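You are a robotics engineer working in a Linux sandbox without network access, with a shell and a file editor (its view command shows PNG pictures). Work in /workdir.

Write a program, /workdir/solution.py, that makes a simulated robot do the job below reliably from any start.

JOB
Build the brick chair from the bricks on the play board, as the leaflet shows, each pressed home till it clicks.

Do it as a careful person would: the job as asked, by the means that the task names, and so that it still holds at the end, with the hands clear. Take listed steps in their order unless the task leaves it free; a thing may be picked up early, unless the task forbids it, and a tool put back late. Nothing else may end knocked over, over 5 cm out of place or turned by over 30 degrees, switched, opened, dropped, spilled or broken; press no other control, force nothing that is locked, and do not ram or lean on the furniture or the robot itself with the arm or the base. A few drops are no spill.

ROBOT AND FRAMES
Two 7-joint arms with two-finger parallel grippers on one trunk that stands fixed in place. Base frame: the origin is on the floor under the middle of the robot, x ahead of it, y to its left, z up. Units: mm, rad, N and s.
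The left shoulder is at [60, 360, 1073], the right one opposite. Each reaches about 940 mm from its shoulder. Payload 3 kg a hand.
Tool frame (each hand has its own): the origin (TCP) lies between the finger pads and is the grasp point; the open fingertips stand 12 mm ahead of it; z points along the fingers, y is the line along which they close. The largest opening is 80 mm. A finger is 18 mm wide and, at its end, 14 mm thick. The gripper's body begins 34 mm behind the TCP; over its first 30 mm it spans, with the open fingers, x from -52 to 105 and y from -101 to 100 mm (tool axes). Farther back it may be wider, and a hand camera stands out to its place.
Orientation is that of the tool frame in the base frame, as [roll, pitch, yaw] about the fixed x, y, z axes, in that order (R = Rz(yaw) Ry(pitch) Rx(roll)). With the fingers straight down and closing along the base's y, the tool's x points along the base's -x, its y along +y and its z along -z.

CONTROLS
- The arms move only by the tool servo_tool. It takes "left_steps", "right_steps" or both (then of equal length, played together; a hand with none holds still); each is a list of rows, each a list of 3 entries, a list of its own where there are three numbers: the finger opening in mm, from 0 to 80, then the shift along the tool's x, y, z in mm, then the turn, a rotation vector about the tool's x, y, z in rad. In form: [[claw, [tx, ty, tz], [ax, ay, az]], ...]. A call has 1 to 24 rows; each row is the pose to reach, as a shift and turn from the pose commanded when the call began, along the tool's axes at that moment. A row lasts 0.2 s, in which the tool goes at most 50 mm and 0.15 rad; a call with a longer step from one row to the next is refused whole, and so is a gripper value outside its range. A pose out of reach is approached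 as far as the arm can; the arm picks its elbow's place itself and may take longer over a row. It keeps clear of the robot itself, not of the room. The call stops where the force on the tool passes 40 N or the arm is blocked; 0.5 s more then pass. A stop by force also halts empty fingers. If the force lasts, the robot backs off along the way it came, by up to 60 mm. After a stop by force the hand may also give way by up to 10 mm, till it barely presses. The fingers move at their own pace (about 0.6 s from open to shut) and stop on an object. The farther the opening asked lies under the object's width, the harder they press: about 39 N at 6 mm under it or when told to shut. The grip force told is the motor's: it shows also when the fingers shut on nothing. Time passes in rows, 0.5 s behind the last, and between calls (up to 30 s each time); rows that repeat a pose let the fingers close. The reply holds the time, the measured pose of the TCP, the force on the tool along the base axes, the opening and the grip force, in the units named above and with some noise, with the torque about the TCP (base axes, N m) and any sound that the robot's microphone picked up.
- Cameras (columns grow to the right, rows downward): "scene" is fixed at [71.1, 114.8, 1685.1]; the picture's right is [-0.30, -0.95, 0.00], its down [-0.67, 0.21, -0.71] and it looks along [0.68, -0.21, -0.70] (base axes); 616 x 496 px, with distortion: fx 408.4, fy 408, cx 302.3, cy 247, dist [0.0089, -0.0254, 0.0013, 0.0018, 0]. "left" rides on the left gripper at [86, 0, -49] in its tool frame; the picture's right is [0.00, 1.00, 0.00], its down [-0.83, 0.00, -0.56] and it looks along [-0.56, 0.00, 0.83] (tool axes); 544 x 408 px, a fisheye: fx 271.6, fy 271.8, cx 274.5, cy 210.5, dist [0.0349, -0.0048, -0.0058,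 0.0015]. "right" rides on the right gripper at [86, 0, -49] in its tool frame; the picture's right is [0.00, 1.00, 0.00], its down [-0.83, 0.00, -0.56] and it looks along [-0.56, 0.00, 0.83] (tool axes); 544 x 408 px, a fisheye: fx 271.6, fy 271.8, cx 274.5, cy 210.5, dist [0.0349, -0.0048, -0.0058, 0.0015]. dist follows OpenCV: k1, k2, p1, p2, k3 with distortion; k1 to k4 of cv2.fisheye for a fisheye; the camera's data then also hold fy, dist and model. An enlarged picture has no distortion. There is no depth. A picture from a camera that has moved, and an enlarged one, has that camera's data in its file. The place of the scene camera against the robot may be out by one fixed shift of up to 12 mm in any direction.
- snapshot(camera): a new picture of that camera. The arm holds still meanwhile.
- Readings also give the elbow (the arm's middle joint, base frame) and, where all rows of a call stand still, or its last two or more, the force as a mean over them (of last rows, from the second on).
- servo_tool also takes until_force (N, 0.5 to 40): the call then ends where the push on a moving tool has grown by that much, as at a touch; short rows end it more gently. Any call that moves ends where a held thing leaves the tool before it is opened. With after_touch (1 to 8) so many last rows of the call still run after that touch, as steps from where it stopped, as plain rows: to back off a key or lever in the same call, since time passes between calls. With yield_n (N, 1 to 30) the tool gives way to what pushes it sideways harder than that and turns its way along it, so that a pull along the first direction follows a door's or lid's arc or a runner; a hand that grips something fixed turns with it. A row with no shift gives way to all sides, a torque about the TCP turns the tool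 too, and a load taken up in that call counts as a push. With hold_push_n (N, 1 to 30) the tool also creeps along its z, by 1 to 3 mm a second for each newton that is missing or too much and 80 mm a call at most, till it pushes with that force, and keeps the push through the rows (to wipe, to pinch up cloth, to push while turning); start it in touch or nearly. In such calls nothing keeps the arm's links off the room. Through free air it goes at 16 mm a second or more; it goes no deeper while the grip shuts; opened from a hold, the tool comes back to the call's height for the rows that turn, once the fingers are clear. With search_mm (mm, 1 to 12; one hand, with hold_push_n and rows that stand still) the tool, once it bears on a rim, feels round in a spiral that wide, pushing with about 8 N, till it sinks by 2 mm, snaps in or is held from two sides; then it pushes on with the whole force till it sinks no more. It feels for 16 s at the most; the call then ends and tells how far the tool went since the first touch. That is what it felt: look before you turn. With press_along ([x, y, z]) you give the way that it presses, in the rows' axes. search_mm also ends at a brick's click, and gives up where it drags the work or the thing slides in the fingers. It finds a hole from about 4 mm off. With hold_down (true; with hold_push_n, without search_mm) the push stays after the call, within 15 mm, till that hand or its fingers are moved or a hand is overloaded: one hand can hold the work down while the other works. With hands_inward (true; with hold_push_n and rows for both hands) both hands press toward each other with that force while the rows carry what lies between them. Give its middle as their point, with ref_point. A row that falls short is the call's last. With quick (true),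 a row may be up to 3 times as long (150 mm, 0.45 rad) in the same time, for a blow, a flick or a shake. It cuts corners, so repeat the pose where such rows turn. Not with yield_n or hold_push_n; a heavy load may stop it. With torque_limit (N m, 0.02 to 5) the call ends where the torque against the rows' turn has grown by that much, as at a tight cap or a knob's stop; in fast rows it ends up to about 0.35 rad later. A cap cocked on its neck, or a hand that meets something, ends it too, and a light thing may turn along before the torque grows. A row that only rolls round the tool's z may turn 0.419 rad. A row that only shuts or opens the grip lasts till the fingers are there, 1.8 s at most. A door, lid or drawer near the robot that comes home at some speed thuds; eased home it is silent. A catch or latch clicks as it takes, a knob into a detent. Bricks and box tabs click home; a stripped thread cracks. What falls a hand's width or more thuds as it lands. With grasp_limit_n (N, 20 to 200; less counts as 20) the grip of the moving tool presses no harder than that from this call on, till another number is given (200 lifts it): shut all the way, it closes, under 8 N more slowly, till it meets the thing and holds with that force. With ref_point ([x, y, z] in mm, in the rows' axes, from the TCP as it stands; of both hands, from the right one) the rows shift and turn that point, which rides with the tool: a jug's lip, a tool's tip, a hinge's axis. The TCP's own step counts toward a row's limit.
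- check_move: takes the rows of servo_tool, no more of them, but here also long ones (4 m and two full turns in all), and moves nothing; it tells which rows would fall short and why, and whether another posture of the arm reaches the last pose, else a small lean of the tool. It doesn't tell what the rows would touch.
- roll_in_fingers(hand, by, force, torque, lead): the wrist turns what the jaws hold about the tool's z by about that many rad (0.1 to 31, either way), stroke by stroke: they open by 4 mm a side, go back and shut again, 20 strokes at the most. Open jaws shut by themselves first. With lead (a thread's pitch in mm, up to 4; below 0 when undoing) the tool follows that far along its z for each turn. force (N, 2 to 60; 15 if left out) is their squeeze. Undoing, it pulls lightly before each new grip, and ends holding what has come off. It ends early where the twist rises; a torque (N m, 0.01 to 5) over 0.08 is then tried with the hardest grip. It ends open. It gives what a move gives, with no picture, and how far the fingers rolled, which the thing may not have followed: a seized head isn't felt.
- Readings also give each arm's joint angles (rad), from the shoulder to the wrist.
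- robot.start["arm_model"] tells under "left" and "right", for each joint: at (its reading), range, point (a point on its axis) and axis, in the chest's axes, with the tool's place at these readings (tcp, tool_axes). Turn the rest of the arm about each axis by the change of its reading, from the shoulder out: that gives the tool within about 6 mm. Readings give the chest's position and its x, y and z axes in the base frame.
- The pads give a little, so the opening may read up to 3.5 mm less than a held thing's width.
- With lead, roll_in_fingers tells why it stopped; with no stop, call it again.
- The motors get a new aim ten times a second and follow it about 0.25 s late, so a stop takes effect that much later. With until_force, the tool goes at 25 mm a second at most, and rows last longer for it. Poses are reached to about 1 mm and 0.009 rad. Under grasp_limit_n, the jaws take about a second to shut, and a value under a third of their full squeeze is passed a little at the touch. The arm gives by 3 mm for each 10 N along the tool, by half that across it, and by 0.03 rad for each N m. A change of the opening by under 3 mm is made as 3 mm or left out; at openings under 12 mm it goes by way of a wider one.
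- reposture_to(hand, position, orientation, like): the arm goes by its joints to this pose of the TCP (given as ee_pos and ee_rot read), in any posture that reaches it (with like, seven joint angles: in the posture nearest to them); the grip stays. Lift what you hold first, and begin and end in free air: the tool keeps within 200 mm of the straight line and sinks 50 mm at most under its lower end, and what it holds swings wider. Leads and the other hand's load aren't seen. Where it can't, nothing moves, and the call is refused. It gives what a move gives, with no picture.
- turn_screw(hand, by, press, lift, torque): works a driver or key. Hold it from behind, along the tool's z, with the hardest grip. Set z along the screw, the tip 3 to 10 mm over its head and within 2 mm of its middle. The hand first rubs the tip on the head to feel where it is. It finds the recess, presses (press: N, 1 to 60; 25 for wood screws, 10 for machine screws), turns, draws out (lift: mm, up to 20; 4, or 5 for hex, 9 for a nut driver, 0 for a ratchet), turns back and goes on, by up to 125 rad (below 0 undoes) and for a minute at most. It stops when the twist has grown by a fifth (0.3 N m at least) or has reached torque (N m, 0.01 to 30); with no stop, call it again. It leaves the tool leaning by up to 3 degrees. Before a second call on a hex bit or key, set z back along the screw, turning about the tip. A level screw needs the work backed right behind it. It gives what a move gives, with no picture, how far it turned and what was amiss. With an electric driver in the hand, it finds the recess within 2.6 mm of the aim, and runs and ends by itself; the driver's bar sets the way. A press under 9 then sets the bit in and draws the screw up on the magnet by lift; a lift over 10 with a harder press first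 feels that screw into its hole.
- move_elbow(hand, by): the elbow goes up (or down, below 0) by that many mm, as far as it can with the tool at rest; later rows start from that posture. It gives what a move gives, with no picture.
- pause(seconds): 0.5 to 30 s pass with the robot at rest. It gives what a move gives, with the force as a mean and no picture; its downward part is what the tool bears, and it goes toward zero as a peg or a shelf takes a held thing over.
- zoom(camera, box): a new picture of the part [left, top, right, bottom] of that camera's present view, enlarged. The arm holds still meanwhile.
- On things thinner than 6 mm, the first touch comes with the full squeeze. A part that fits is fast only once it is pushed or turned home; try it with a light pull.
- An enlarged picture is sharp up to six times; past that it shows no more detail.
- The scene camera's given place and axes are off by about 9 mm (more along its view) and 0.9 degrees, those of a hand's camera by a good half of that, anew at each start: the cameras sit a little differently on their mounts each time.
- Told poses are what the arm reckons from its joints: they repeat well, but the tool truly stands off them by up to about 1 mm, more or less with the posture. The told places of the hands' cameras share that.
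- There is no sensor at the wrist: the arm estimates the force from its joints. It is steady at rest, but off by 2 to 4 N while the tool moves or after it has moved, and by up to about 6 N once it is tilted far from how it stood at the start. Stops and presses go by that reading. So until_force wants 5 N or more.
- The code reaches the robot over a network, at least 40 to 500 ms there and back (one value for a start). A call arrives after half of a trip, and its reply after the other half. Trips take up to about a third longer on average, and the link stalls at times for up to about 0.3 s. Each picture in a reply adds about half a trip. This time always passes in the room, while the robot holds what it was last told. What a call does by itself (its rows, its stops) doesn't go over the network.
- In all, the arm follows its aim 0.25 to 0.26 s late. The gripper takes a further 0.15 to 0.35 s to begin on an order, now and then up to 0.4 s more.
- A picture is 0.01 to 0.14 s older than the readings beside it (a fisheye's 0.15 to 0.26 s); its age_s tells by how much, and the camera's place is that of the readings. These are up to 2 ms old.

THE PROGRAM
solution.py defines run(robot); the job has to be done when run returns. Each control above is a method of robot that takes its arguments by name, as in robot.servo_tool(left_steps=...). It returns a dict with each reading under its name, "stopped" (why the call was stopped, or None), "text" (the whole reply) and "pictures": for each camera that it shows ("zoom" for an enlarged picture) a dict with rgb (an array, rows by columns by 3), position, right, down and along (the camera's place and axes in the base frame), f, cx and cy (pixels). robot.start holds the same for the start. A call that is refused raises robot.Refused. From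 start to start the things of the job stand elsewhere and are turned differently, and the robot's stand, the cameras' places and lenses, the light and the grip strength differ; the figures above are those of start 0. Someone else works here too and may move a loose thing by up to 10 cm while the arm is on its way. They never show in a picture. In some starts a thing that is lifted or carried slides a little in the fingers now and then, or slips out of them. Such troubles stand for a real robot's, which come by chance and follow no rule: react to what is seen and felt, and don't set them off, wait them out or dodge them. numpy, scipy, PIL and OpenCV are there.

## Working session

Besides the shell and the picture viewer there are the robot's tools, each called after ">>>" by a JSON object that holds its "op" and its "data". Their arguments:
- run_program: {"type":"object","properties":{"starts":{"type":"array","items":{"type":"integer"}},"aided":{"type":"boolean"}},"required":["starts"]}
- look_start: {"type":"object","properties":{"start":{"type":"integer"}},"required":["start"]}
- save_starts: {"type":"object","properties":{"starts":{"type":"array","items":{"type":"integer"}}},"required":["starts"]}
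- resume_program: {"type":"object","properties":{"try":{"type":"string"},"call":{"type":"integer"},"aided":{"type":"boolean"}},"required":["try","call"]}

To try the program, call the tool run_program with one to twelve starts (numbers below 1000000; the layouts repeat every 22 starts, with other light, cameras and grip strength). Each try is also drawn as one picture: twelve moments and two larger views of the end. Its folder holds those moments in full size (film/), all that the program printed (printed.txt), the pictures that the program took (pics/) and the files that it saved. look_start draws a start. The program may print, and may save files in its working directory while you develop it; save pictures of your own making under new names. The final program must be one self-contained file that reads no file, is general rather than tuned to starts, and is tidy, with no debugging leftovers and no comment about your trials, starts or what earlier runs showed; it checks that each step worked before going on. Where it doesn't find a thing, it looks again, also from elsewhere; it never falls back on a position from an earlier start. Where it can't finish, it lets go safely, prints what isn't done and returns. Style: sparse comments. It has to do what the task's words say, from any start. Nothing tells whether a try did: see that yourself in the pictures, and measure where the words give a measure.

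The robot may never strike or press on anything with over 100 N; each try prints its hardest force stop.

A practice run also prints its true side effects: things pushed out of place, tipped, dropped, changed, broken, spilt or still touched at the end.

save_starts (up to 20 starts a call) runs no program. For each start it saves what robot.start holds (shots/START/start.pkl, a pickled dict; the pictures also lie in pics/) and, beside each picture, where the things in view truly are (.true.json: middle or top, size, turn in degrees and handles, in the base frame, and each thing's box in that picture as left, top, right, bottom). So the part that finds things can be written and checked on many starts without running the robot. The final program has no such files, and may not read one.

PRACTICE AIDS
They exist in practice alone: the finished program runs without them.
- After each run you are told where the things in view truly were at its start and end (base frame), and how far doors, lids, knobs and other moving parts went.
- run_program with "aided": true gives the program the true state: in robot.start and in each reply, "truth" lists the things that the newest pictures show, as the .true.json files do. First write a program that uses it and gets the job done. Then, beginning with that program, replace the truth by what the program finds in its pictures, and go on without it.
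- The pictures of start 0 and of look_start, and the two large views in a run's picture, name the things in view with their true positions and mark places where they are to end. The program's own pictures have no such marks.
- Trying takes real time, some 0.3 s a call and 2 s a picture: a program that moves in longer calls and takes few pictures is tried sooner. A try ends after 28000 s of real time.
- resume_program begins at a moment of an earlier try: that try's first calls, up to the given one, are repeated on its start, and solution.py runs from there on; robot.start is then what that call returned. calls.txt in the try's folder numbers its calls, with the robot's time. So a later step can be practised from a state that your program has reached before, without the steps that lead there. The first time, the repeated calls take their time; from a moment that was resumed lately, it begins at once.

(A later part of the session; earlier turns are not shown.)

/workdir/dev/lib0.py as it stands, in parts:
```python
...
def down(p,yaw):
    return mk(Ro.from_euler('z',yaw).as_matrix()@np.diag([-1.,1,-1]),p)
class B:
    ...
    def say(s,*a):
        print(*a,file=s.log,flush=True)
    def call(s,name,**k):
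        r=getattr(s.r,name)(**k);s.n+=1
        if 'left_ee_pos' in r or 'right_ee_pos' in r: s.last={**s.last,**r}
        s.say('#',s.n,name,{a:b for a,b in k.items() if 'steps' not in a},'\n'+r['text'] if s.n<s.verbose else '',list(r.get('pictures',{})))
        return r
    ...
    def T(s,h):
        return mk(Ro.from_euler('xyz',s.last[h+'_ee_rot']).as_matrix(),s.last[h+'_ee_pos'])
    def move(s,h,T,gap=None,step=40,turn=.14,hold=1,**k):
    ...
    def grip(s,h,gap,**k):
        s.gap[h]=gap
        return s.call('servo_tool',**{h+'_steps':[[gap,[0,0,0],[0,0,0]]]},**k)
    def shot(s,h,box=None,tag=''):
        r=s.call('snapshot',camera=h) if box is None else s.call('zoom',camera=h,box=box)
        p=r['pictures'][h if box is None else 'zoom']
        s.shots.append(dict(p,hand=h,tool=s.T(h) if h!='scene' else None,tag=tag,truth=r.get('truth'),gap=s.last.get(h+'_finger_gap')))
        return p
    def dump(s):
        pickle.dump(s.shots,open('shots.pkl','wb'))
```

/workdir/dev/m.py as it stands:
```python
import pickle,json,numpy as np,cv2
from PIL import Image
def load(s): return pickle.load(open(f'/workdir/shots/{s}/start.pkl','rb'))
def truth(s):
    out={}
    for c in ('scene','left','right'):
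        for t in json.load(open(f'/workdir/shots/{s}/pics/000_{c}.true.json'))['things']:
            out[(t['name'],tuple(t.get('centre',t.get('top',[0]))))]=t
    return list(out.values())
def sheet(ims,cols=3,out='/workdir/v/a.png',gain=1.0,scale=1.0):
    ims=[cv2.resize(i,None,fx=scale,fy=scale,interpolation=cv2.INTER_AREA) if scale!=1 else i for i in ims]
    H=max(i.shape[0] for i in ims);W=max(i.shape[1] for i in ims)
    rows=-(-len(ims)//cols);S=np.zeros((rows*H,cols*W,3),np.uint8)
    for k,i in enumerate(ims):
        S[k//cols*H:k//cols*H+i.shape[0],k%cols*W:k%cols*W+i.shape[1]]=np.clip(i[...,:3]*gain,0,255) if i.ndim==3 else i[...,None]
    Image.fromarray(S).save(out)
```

View /workdir/v/a.png

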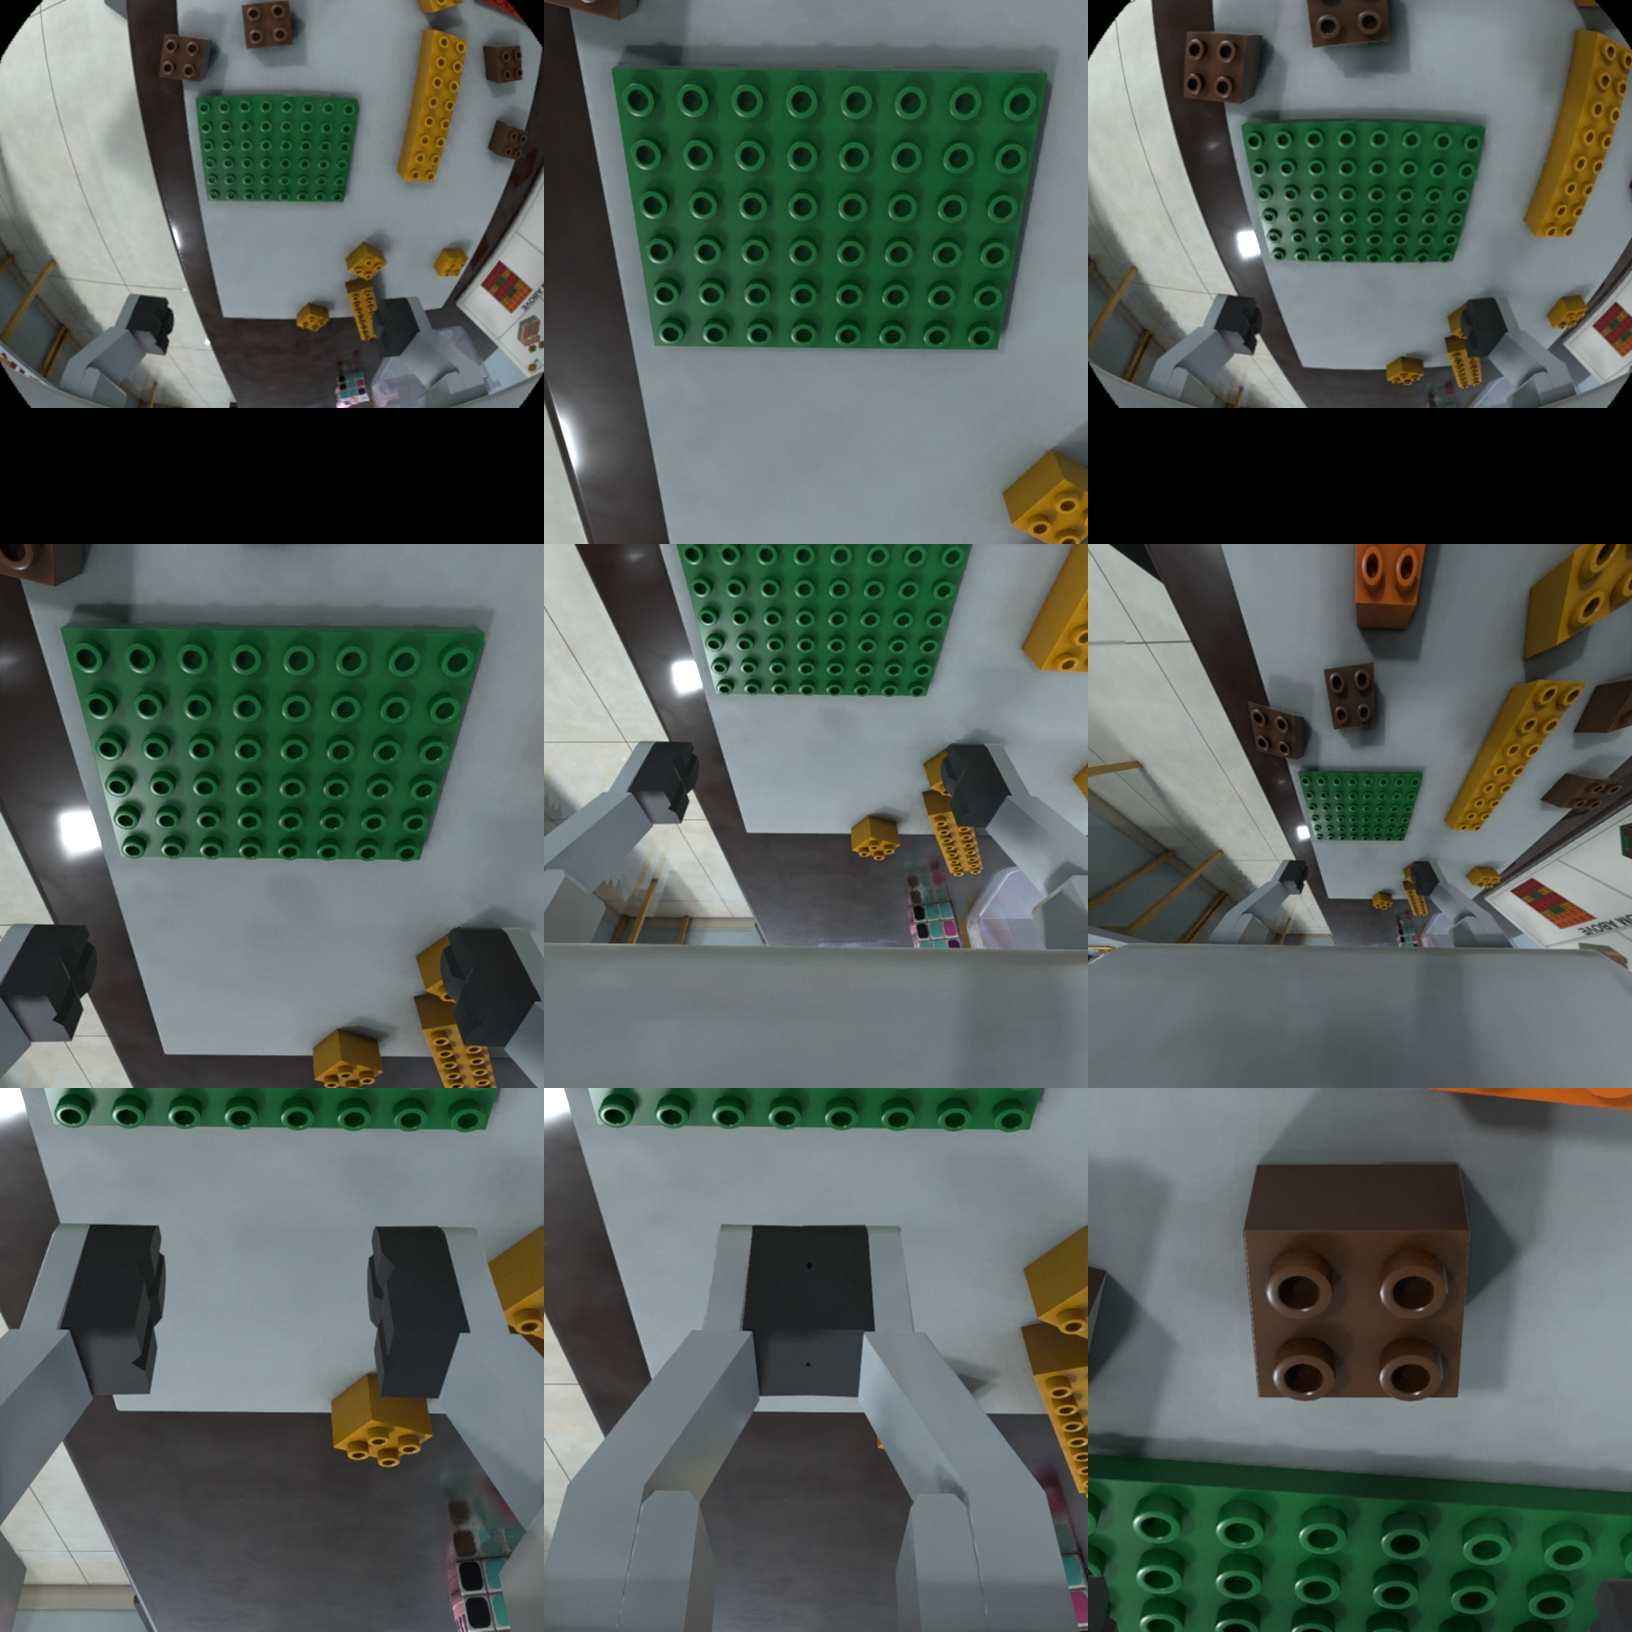

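View /workdir/v/b.png

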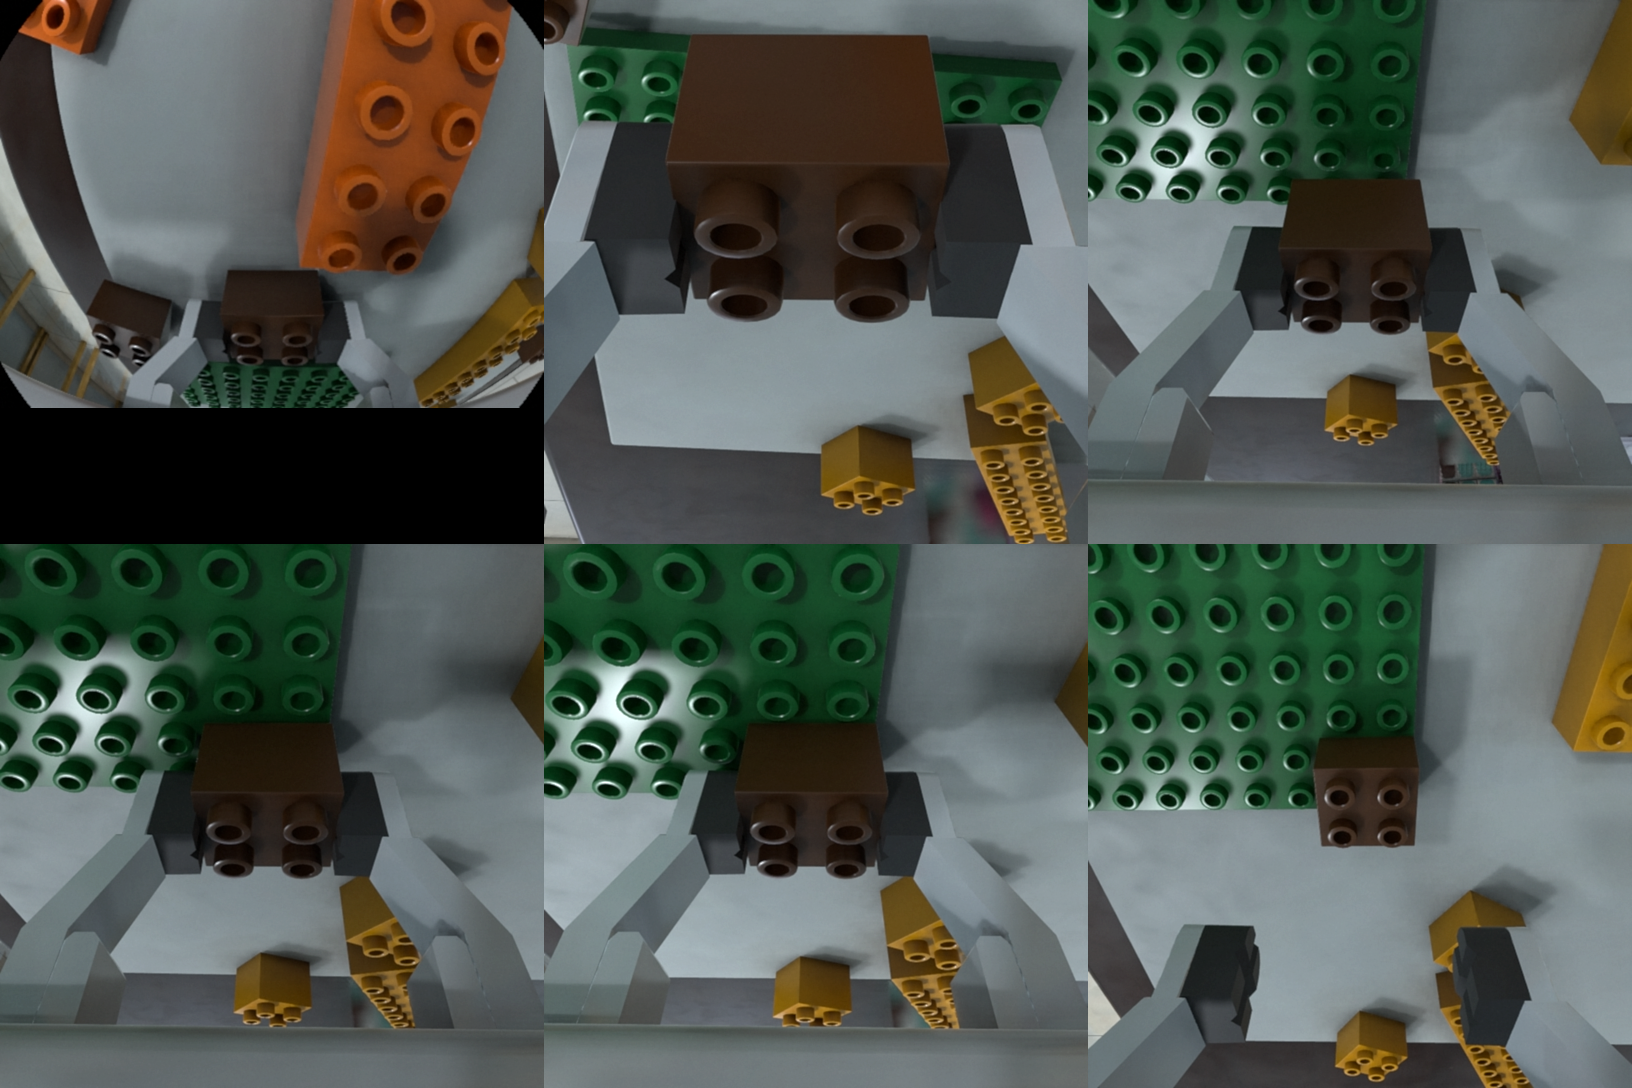

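```bash
cd /workdir; cat dev/lib0.py > solution.py; cat >> solution.py <<'E'
def run(robot):
    b=B(robot);h='right';b.gap[h]=0
    b.call('pause',seconds=.5)
    for i in range(10):
        r=b.call('servo_tool',right_steps=[[0,[0,0,1.0],[0,0,0]]]*2)
        print(r['right_ee_pos'],r['right_force'],r['stopped'],[ (k,v) for k,v in r.items() if 'sound' in k or 'hear' in k or 'micro' in k], r['text'].split('\n')[-1][:100])
        if r['right_force'][2]>30:break
    b.grip(h,45)
    b.call('servo_tool',right_steps=[[45,[0,0,-20*i],[0,0,0]] for i in (1,2,3,3)])
    b.shot(h,[130,120,420,340])
    T0=b.T(h);C=np.eye(4)
    for d in ([0,0,-10],[0,0,0],[1,0,0],[1,0,0],[1,0,0],[-1,0,0],[-1,0,0],[-1,0,0],[0,.5,0],[0,.5,0],[0,-.5,0],[0,-.5,0],[0,0,10],[0,0,-10],[0,0,10],[30,0,0],[-30,0,0],[0,0,0]):
        b.call('servo_tool',right_steps=[[45,d,[0,0,0]]]*2)
        C[:3,3]+=d
        D=np.linalg.inv(T0@C)@b.T(h)
        print(d,D[:3,3],Ro.from_matrix(D[:3,:3]).as_rotvec()*1000)
    b.dump()
E
```

```text
(no output)
```

>>> {"op": "resume_program", "data": {"try": "004_start4", "call": 31}}

```text
start 4: the program ran to its end; ended at 62 s after 32 calls; force stops 0; side effects: none; picture: runs/005_start4/film.png
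truly, at the start (base frame, mm): green base plate middle [578.0, -27.0, 794.0], turned -46.0 degrees; brown two-by-two brick middle [503.0, 42.0, 801.0], turned -131.0 degrees; brown two-by-two brick middle [473.0, -15.0, 801.0], turned -150.0 degrees; brown two-by-two brick middle [650.0, 185.0, 801.0], turned 64.0 degrees; brown two-by-two brick middle [722.0, 155.0, 801.0], turned 41.0 degrees; yellow two-by-eight brick middle [820.0, -101.0, 801.0], turned 156.0 degrees; yellow two-by-eight brick middle [638.0, 97.0, 801.0], turned 132.0 degrees; red two-by-six building plate middle [530.0, 252.0, 794.0], turned 27.0 degrees; red two-by-six building plate middle [612.0, 239.0, 794.0], turned -137.0 degrees; yellow two-by-two brick middle [773.0, -156.0, 801.0], turned 16.0 degrees; yellow two-by-two brick middle [562.0, 162.0, 801.0], turned 73.0 degrees; orange two-by-six building plate middle [376.0, 107.0, 794.0], turned -72.0 degrees; yellow two-by-two brick middle [735.0, -45.0, 801.0], turned -168.0 degrees; yellow two-by-two brick middle [827.0, 30.0, 801.0], turned -141.0 degrees; orange two-by-six brick middle [459.0, 117.0, 801.0], turned -47.0 degrees; tennis ball middle [663.0, 388.0, 813.0], turned -48.0 degrees
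truly, at the end (base frame, mm): green base plate middle [579.0, -27.0, 794.0], turned -46.0 degrees; brown two-by-two brick middle [636.0, -16.0, 807.0], turned -136.0 degrees; brown two-by-two brick middle [473.0, -15.0, 801.0], turned -150.0 degrees; brown two-by-two brick middle [650.0, 185.0, 801.0], turned 64.0 degrees; brown two-by-two brick middle [722.0, 155.0, 801.0], turned 41.0 degrees; yellow two-by-eight brick middle [820.0, -100.0, 801.0], turned 156.0 degrees; yellow two-by-eight brick middle [638.0, 97.0, 801.0], turned 132.0 degrees; red two-by-six building plate middle [530.0, 252.0, 794.0], turned 27.0 degrees; red two-by-six building plate middle [612.0, 239.0, 794.0], turned -137.0 degrees; yellow two-by-two brick middle [773.0, -156.0, 801.0], turned 16.0 degrees; yellow two-by-two brick middle [562.0, 162.0, 801.0], turned 73.0 degrees; orange two-by-six building plate middle [376.0, 107.0, 794.0], turned -72.0 degrees; yellow two-by-two brick middle [735.0, -45.0, 801.0], turned -168.0 degrees; yellow two-by-two brick middle [827.0, 30.0, 801.0], turned -141.0 degrees; orange two-by-six brick middle [459.0, 117.0, 801.0], turned -47.0 degrees; play board middle [645.0, 40.0, 784.0], turned -46.0 degrees
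[635.8, -16.7, 817.5] [0.6, -0.9, 4.8] None [] chest axes: [[1.0, 0.0, 0.0], [0.0, 1.0, 0.0], [0.0, 0.0, 1.0]]
[635.8, -16.7, 817.5] [-0.4, -1.7, 7.1] None [] chest axes: [[1.0, 0.0, 0.0001], [0.0, 1.0, 0.0], [-0.0001, 0.0, 1.0]]
[635.9, -16.7, 817.5] [-1.1, -2.0, 9.2] None [] chest axes: [[1.0, 0.0, 0.0002], [0.0, 1.0, 0.0], [-0.0002, 0.0, 1.0]]
[636.1, -16.5, 817.5] [-1.7, -2.5, 10.9] None [] chest axes: [[1.0, 0.0, 0.0002], [0.0, 1.0, 0.0], [-0.0002, 0.0, 1.0]]
[636.2, -16.3, 817.4] [-2.3, -2.6, 12.6] None [] chest axes: [[1.0, 0.0, 0.0003], [0.0, 1.0, 0.0], [-0.0003, 0.0, 1.0]]
[636.1, -16.3, 817.2] [-0.8, -1.7, 13.6] None [] chest axes: [[1.0, 0.0, 0.0002], [0.0, 1.0, 0.0], [-0.0002, 0.0, 1.0]]
[636.1, -16.3, 817.2] [-0.7, -1.5, 13.4] None [] chest axes: [[1.0, 0.0, 0.0002], [0.0, 1.0, 0.0], [-0.0002, 0.0, 1.0]]
[636.3, -16.2, 814.7] [0.2, -1.2, 10.8] None [('heard', 'click')] heard: click
[636.3, -16.1, 814.5] [-0.5, -1.7, 13.1] None [] chest axes: [[1.0, 0.0, 0.0002], [0.0, 1.0, 0.0], [-0.0002, 0.0, 1.0]]
[636.3, -16.1, 814.5] [-1.7, -2.4, 15.2] None [] chest axes: [[1.0, 0.0, 0.0003], [0.0, 1.0, 0.0], [-0.0003, 0.0, 1.0]]
[0, 0, -10] [-0.3   0.02  0.3 ] [-0.  0. -0.]
[0, 0, 0] [-0.23  0.09  0.2 ] [-0.  0. -0.]
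[1, 0, 0] [-0.18 -0.42  0.1 ] [-0.  0. -0.]
[1, 0, 0] [-0.81  0.21 -0.  ] [-0.  0. -0.]
[1, 0, 0] [-0.9 -0.3  0.2] [-0.  0. -0.]
[-1, 0, 0] [ 0.03 -0.37  0.3 ] [-0.  0. -0.]
[-1, 0, 0] [-0.53 -0.06 -0.  ] [-0.  0. -0.]
[-1, 0, 0] [-1.23 -0.32 -0.1 ] [-0.  0. -0.]
[0, 0.5, 0] [-0.51  0.02  0.  ] [-0.  0. -0.]
[0, 0.5, 0] [-0.65 -0.48  0.  ] [-0.  0. -0.]
[0, -0.5, 0] [-0.58  0.09  0.  ] [-0.  0. -0.]
[0, -0.5, 0] [-0.58  0.59  0.  ] [-0.  0. -0.]
[0, 0, 10] [-0.93 -0.34 -0.2 ] [ 3.19  0.   -0.  ]
[0, 0, -10] [-0.09  0.09  0.1 ] [ 3.19  0.   -0.  ]
[0, 0, 10] [-0.5  -0.06  0.  ] [ 3.19  0.   -0.  ]
[30, 0, 0] [-0.52 -0.55  0.04] [ 1.  0. -0.]
[-30, 0, 0] [-0.29 -0.56  0.3 ] [ 3.19  0.   -0.  ]
[0, 0, 0] [ 0.07 -0.35  0.2 ] [ 3.19  0.   -0.  ]
```

```bash
cd /workdir; cat dev/lib0.py > solution.py; cat >> solution.py <<'E'
import cv2
def proj(p,X):
    c=np.array([p['right'],p['down'],p['along']])@(np.array(X,float)-p['position'])
    r=np.hypot(c[0],c[1]);t=np.arctan2(r,c[2]);k=p['dist']
    td=t*(1+k[0]*t*t+k[1]*t**4+k[2]*t**6+k[3]*t**8)
    return np.array([p['cx'],p['cy']])+p['f']*td*c[:2]/r, np.linalg.norm(c)
def run(robot):
    b=B(robot);b.verbose=0
    tr=[t for t in robot.start['truth'] if 'brick' in t['name'] or 'plate' in t['name']]
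    park={'left':down([330,480,1180],0),'right':down([330,-480,1180],0)}
    for h in park:
        T=b.T(h);T[2,3]=1150;b.move(h,T);b.move(h,park[h])
    r=b.call('check_move',right_steps=[[80,[-300,200,100],[0,0,0]],[80,[-600,300,300],[0,0,0]],[80,[0,0,0],[0,0,2.5]],[80,[0,0,0],[0,0,-4.5]]]);b.say(r)
    done=set()
    for h,s in (('left',1),('right',-1)):
        for k,(x,y) in enumerate([(400,170*s),(700,170*s),(620,-20*s)]):
            b.move(h,down([x,y,1130],0));p=b.shot(h,tag='survey')
            for i,t in enumerate(tr):
                u,d=proj(p,t['centre'])
                if i in done and i>0:continue
                if 60<u[0]<484 and 30<u[1]<250 and d<470:
                    w=max(35,(max(t['size'])*.6+15)*272/d)
                    b.shot(h,[int(v) for v in np.clip([u[0]-w,u[1]-w,u[0]+w,u[1]+w],0,[544,408,544,408])],tag=t);done.add(i)
            if k==2:
                b.shot(h,[60,280,200,408],tag='fl');b.shot(h,[350,280,490,408],tag='fr');b.shot(h,[70,250,480,408],tag='f80')
                b.grip(h,0);b.shot(h,[180,270,370,408],tag='f0');b.grip(h,40);b.shot(h,[140,270,410,408],tag='f40');b.grip(h,80)
            b.move(h,down([x,y-50*s,1130],0));b.shot(h,tag='pair')
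        b.move(h,park[h])
    b.dump()
E
```

```text
(no output)
```

>>> {"op": "run_program", "data": {"starts": [7,13,15,19], "aided": true}}

```text
start 7: the program ran to its end; ended at 56 s after 64 calls; force stops 0; side effects: none; picture: runs/006_start7/film.png
truly, at the start (base frame, mm): green base plate middle [631.0, -83.0, 794.0], turned -43.0 degrees; brown two-by-two brick middle [575.0, -14.0, 801.0], turned -45.0 degrees; brown two-by-two brick middle [717.0, -241.0, 801.0], turned 58.0 degrees; brown two-by-two brick middle [562.0, 191.0, 801.0], turned 47.0 degrees; brown two-by-two brick middle [770.0, 169.0, 796.0], turned 49.0 degrees; yellow two-by-eight brick middle [841.0, -97.0, 801.0], turned 136.0 degrees; yellow two-by-eight brick middle [715.0, 35.0, 801.0], turned -104.0 degrees; red two-by-six building plate middle [671.0, 166.0, 794.0], turned -161.0 degrees; red two-by-six building plate middle [868.0, 2.0, 794.0], turned -95.0 degrees; yellow two-by-two brick middle [715.0, -134.0, 801.0], turned -130.0 degrees; yellow two-by-two brick middle [412.0, 26.0, 801.0], turned 29.0 degrees; orange two-by-six building plate middle [497.0, -68.0, 793.0], turned 137.0 degrees; yellow two-by-two brick middle [813.0, -195.0, 801.0], turned -27.0 degrees; yellow two-by-two brick middle [655.0, -187.0, 801.0], turned -71.0 degrees; orange two-by-six brick middle [544.0, 71.0, 801.0], turned -12.0 degrees; tennis ball middle [706.0, 362.0, 813.0], turned -57.0 degrees
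truly, at the end (base frame, mm): green base plate middle [631.0, -83.0, 794.0], turned -43.0 degrees; brown two-by-two brick middle [575.0, -14.0, 801.0], turned -45.0 degrees; brown two-by-two brick middle [717.0, -241.0, 801.0], turned 58.0 degrees; brown two-by-two brick middle [562.0, 191.0, 801.0], turned 47.0 degrees; brown two-by-two brick middle [770.0, 169.0, 796.0], turned 49.0 degrees; yellow two-by-eight brick middle [841.0, -97.0, 801.0], turned 136.0 degrees; yellow two-by-eight brick middle [715.0, 35.0, 801.0], turned -104.0 degrees; red two-by-six building plate middle [671.0, 166.0, 794.0], turned -161.0 degrees; red two-by-six building plate middle [868.0, 2.0, 794.0], turned -95.0 degrees; yellow two-by-two brick middle [715.0, -134.0, 801.0], turned -130.0 degrees; yellow two-by-two brick middle [412.0, 26.0, 801.0], turned 29.0 degrees; orange two-by-six building plate middle [497.0, -68.0, 793.0], turned 137.0 degrees; yellow two-by-two brick middle [813.0, -195.0, 801.0], turned -27.0 degrees; yellow two-by-two brick middle [655.0, -187.0, 801.0], turned -71.0 degrees; orange two-by-six brick middle [544.0, 71.0, 801.0], turned -12.0 degrees; charging stand middle [495.0, 566.0, 826.0], turned -45.0 degrees

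start 13: the program ran to its end; ended at 63 s after 64 calls; force stops 0; side effects: none; picture: runs/006_start13/film.png
truly, at the start (base frame, mm): green base plate middle [624.0, -148.0, 794.0], turned 133.0 degrees; brown two-by-two brick middle [714.0, 174.0, 801.0], turned -154.0 degrees; brown two-by-two brick middle [824.0, -163.0, 801.0], turned 9.0 degrees; brown two-by-two brick middle [655.0, 288.0, 792.0], turned -76.0 degrees; brown two-by-two brick middle [865.0, -202.0, 801.0], turned 156.0 degrees; yellow two-by-eight brick middle [794.0, -293.0, 801.0], turned 41.0 degrees; yellow two-by-eight brick middle [622.0, 105.0, 801.0], turned -46.0 degrees; red two-by-six building plate middle [448.0, -21.0, 790.0], turned 128.0 degrees; red two-by-six building plate middle [755.0, 83.0, 794.0], turned 131.0 degrees; yellow two-by-two brick middle [683.0, -255.0, 792.0], turned 148.0 degrees; yellow two-by-two brick middle [692.0, -31.0, 801.0], turned -150.0 degrees; orange two-by-six building plate middle [579.0, -68.0, 794.0], turned 48.0 degrees; yellow two-by-two brick middle [751.0, -226.0, 801.0], turned -66.0 degrees; yellow two-by-two brick middle [802.0, 113.0, 801.0], turned 161.0 degrees; orange two-by-six brick middle [480.0, 59.0, 801.0], turned -52.0 degrees; tennis ball middle [747.0, 338.0, 813.0], turned -44.0 degrees
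truly, at the end (base frame, mm): green base plate middle [624.0, -148.0, 794.0], turned 133.0 degrees; brown two-by-two brick middle [714.0, 174.0, 801.0], turned -154.0 degrees; brown two-by-two brick middle [824.0, -163.0, 801.0], turned 9.0 degrees; brown two-by-two brick middle [655.0, 288.0, 792.0], turned -76.0 degrees; brown two-by-two brick middle [865.0, -202.0, 801.0], turned 156.0 degrees; yellow two-by-eight brick middle [794.0, -293.0, 801.0], turned 41.0 degrees; yellow two-by-eight brick middle [622.0, 105.0, 801.0], turned -46.0 degrees; red two-by-six building plate middle [448.0, -21.0, 790.0], turned 128.0 degrees; red two-by-six building plate middle [755.0, 83.0, 794.0], turned 131.0 degrees; yellow two-by-two brick middle [683.0, -255.0, 792.0], turned 148.0 degrees; yellow two-by-two brick middle [692.0, -31.0, 801.0], turned -150.0 degrees; orange two-by-six building plate middle [579.0, -68.0, 794.0], turned 48.0 degrees; yellow two-by-two brick middle [751.0, -226.0, 801.0], turned -66.0 degrees; yellow two-by-two brick middle [802.0, 113.0, 801.0], turned 161.0 degrees; orange two-by-six brick middle [480.0, 59.0, 801.0], turned -52.0 degrees; charging stand middle [530.0, 531.0, 826.0], turned -45.0 degrees

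start 15: the program ran to its end; ended at 84 s after 63 calls; force stops 0; side effects: none; picture: runs/006_start15/film.png
truly, at the start (base frame, mm): green base plate middle [641.0, 77.0, 794.0], turned -92.0 degrees; brown two-by-two brick middle [636.0, 352.0, 801.0], turned 131.0 degrees; brown two-by-two brick middle [816.0, 215.0, 801.0], turned 74.0 degrees; brown two-by-two brick middle [522.0, 286.0, 797.0], turned -135.0 degrees; brown two-by-two brick middle [815.0, -41.0, 801.0], turned 25.0 degrees; yellow two-by-eight brick middle [864.0, 22.0, 801.0], turned 133.0 degrees; yellow two-by-eight brick middle [713.0, 170.0, 801.0], turned 133.0 degrees; red two-by-six building plate middle [466.0, 147.0, 794.0], turned -73.0 degrees; red two-by-six building plate middle [775.0, 314.0, 791.0], turned 136.0 degrees; yellow two-by-two brick middle [697.0, -122.0, 797.0], turned 104.0 degrees; yellow two-by-two brick middle [628.0, 253.0, 801.0], turned -25.0 degrees; orange two-by-six building plate middle [687.0, -48.0, 794.0], turned -136.0 degrees; yellow two-by-two brick middle [884.0, 87.0, 801.0], turned -118.0 degrees; yellow two-by-two brick middle [757.0, -92.0, 801.0], turned -144.0 degrees; orange two-by-six brick middle [533.0, 187.0, 801.0], turned -46.0 degrees; play board middle [721.0, 113.0, 784.0], turned -45.0 degrees
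truly, at the end (base frame, mm): green base plate middle [641.0, 77.0, 794.0], turned -92.0 degrees; brown two-by-two brick middle [636.0, 352.0, 801.0], turned 131.0 degrees; brown two-by-two brick middle [816.0, 215.0, 801.0], turned 74.0 degrees; brown two-by-two brick middle [522.0, 286.0, 797.0], turned -135.0 degrees; brown two-by-two brick middle [815.0, -41.0, 801.0], turned 25.0 degrees; yellow two-by-eight brick middle [864.0, 22.0, 801.0], turned 133.0 degrees; yellow two-by-eight brick middle [713.0, 170.0, 801.0], turned 133.0 degrees; red two-by-six building plate middle [466.0, 147.0, 794.0], turned -73.0 degrees; red two-by-six building plate middle [775.0, 314.0, 791.0], turned 136.0 degrees; yellow two-by-two brick middle [697.0, -122.0, 797.0], turned 104.0 degrees; yellow two-by-two brick middle [628.0, 253.0, 801.0], turned -25.0 degrees; orange two-by-six building plate middle [687.0, -48.0, 794.0], turned -136.0 degrees; yellow two-by-two brick middle [884.0, 87.0, 801.0], turned -118.0 degrees; yellow two-by-two brick middle [757.0, -92.0, 801.0], turned -144.0 degrees; orange two-by-six brick middle [533.0, 187.0, 801.0], turned -46.0 degrees

start 19: the program ran to its end; ended at 56 s after 60 calls; force stops 0; side effects: none; picture: runs/006_start19/film.png
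truly, at the start (base frame, mm): green base plate middle [907.0, -63.0, 794.0], turned 164.0 degrees; brown two-by-two brick middle [623.0, -54.0, 801.0], turned -148.0 degrees; brown two-by-two brick middle [810.0, 96.0, 801.0], turned 17.0 degrees; brown two-by-two brick middle [627.0, 190.0, 792.0], turned -43.0 degrees; brown two-by-two brick middle [815.0, -234.0, 801.0], turned -108.0 degrees; yellow two-by-eight brick middle [867.0, -323.0, 798.0], turned -152.0 degrees; yellow two-by-eight brick middle [749.0, -7.0, 801.0], turned 133.0 degrees; red two-by-six building plate middle [651.0, 89.0, 794.0], turned 136.0 degrees; red two-by-six building plate middle [742.0, 85.0, 794.0], turned 129.0 degrees; yellow two-by-two brick middle [627.0, 32.0, 801.0], turned -53.0 degrees; yellow two-by-two brick middle [682.0, -76.0, 801.0], turned 149.0 degrees; orange two-by-six building plate middle [528.0, -29.0, 794.0], turned -45.0 degrees; yellow two-by-two brick middle [740.0, 161.0, 801.0], turned -142.0 degrees; yellow two-by-two brick middle [735.0, -245.0, 801.0], turned -34.0 degrees; orange two-by-six brick middle [641.0, -166.0, 801.0], turned 144.0 degrees; charging stand middle [566.0, 495.0, 826.0], turned -45.0 degrees
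truly, at the end (base frame, mm): green base plate middle [907.0, -63.0, 794.0], turned 164.0 degrees; brown two-by-two brick middle [623.0, -54.0, 801.0], turned -148.0 degrees; brown two-by-two brick middle [810.0, 96.0, 801.0], turned 17.0 degrees; brown two-by-two brick middle [627.0, 190.0, 792.0], turned -43.0 degrees; brown two-by-two brick middle [815.0, -234.0, 801.0], turned -108.0 degrees; yellow two-by-eight brick middle [867.0, -323.0, 798.0], turned -152.0 degrees; yellow two-by-eight brick middle [749.0, -7.0, 801.0], turned 133.0 degrees; red two-by-six building plate middle [651.0, 89.0, 794.0], turned 136.0 degrees; red two-by-six building plate middle [742.0, 85.0, 794.0], turned 129.0 degrees; yellow two-by-two brick middle [627.0, 32.0, 801.0], turned -53.0 degrees; yellow two-by-two brick middle [682.0, -76.0, 801.0], turned 149.0 degrees; orange two-by-six building plate middle [528.0, -29.0, 794.0], turned -45.0 degrees; yellow two-by-two brick middle [740.0, 161.0, 801.0], turned -142.0 degrees; yellow two-by-two brick middle [735.0, -245.0, 801.0], turned -34.0 degrees; orange two-by-six brick middle [641.0, -166.0, 801.0], turned 144.0 degrees; charging stand middle [566.0, 495.0, 826.0], turned -45.0 degrees
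truly, parts that move: scale tare button slides from 0 (shut) to 2 (open) mm: -0 at the start, -0 to -0 on the way, -0 at the end
```

```bash
cd /workdir; ls runs; grep -A3 check_move runs/*start7/log.txt | cut -c1-1500; grep err runs/*start7/log.txt | cut -c1-150 | head -8
```

```text
003_start12
004_start4
005_start4
006_start13
006_start15
006_start19
006_start7
# 5 check_move {}  []
{'stopped': None, 'text': 'right hand would fall short: row 2, 3 (row 2: the arm is stretched; short by 100.0 mm and 0.0 rad; another posture of the arm reaches the last pose)', 'right hand would fall short': 'row 2, 3 (row 2: the arm is stretched; short by 100.0 mm and 0.0 rad; another posture of the arm reaches the last pose)', 'truth': [{'name': 'green base plate', 'centre': [631.0, -83.0, 794.0], 'size': [96.0, 128.0, 11.0], 'yaw': -43.0, 'tilt': 0, 'foot_top_z': [789.0, 800.0]}, {'name': 'brown two-by-two brick', 'centre': [575.0, -14.0, 801.0], 'size': [32.0, 32.0, 23.0], 'yaw': -45.0, 'tilt': 0, 'foot_top_z': [789.0, 812.0]}, {'name': 'brown two-by-two brick', 'centre': [717.0, -241.0, 801.0], 'size': [32.0, 32.0, 23.0], 'yaw': 58.0, 'tilt': 0, 'foot_top_z': [789.0, 812.0]}, {'name': 'brown two-by-two brick', 'centre': [562.0, 191.0, 801.0], 'size': [32.0, 32.0, 23.0], 'yaw': 47.0, 'tilt': 0, 'foot_top_z': [789.0, 812.0]}, {'name': 'brown two-by-two brick', 'centre': [770.0, 169.0, 796.0], 'size': [32.0, 32.0, 23.0], 'yaw': 49.0, 'tilt': 20, 'foot_top_z': [780.0, 813.0]}, {'name': 'yellow two-by-eight brick', 'centre': [841.0, -97.0, 801.0], 'size': [128.0, 32.0, 23.0], 'yaw': 136.0, 'tilt': 0, 'foot_top_z': [789.0, 812.0]}, {'name': 'yellow two-by-eight brick', 'centre': [715.0, 35.0, 801.0], 'size': [128.0, 32.0, 23.0], 'yaw': -104.0, 'tilt': 0, 'foot_top_z': [789.0, 812.0]},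 {'name': 'red two-by-six building plate', 'centre': [671.0, 166.0, 794.0], 'size': [96.0, 32
# 6 servo_tool {}  []
   err [-0.4 -0.1  0.4] [0.41 0.   0.59] F [-0.3, 0.9, 0.1] gap 80.0 None
   err [ 0.1 -0.3  0. ] [ 0. -2.  0.] F [1.2, 0.5, -0.5] gap 80.0 None
   err [ 0.  -0.1 -0.4] [ 1.59 -2.    0.59] F [0.0, 0.1, 0.1] gap 80.0 None
   err [ 0.6 -0.2 -0.1] [ 0.  0. -0.] F [-1.1, 1.5, -0.8] gap 80.0 None
   err [-0.2  0.3  0.2] [-0.59  0.   -1.59] F [-0.1, 2.0, -0.7] gap 80.0 None
   err [-0.4 -0.1  0.4] [0.41 0.   0.59] F [-0.3, 0.9, 0.1] gap 80.0 None
   err [ 0.3  0.5 -0.5] [0.41 0.   0.59] F [0.7, 1.9, 0.2] gap 80.0 None
   err [-0.3  0.6  0.9] [0.41 0.   0.59] F [-0.8, 0.6, 0.2] gap 80.0 None
   err [0.2 0.1 0.2] [0.41 0.   0.59] F [1.3, 1.1, 0.6] gap 80.0 None
```

```bash
cd /workdir; python3 -c "
import sys;sys.path.insert(0,'dev')
from m import *
ims=[]
for s in (7,15):
    S=pickle.load(open(f'runs/006_start{s}/shots.pkl','rb'))
    ims+=[p['rgb'] for p in S if p['tag']=='survey']
sheet(ims)
ims=[]
for s in (7,13,15,19):
    S=pickle.load(open(f'runs/006_start{s}/shots.pkl','rb'))
    ims+=[p['rgb'] for p in S if isinstance(p['tag'],dict)][:18]
sheet(ims,cols=12,scale=.28,out='v/b.png')
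"
```

```text
(no output)
```

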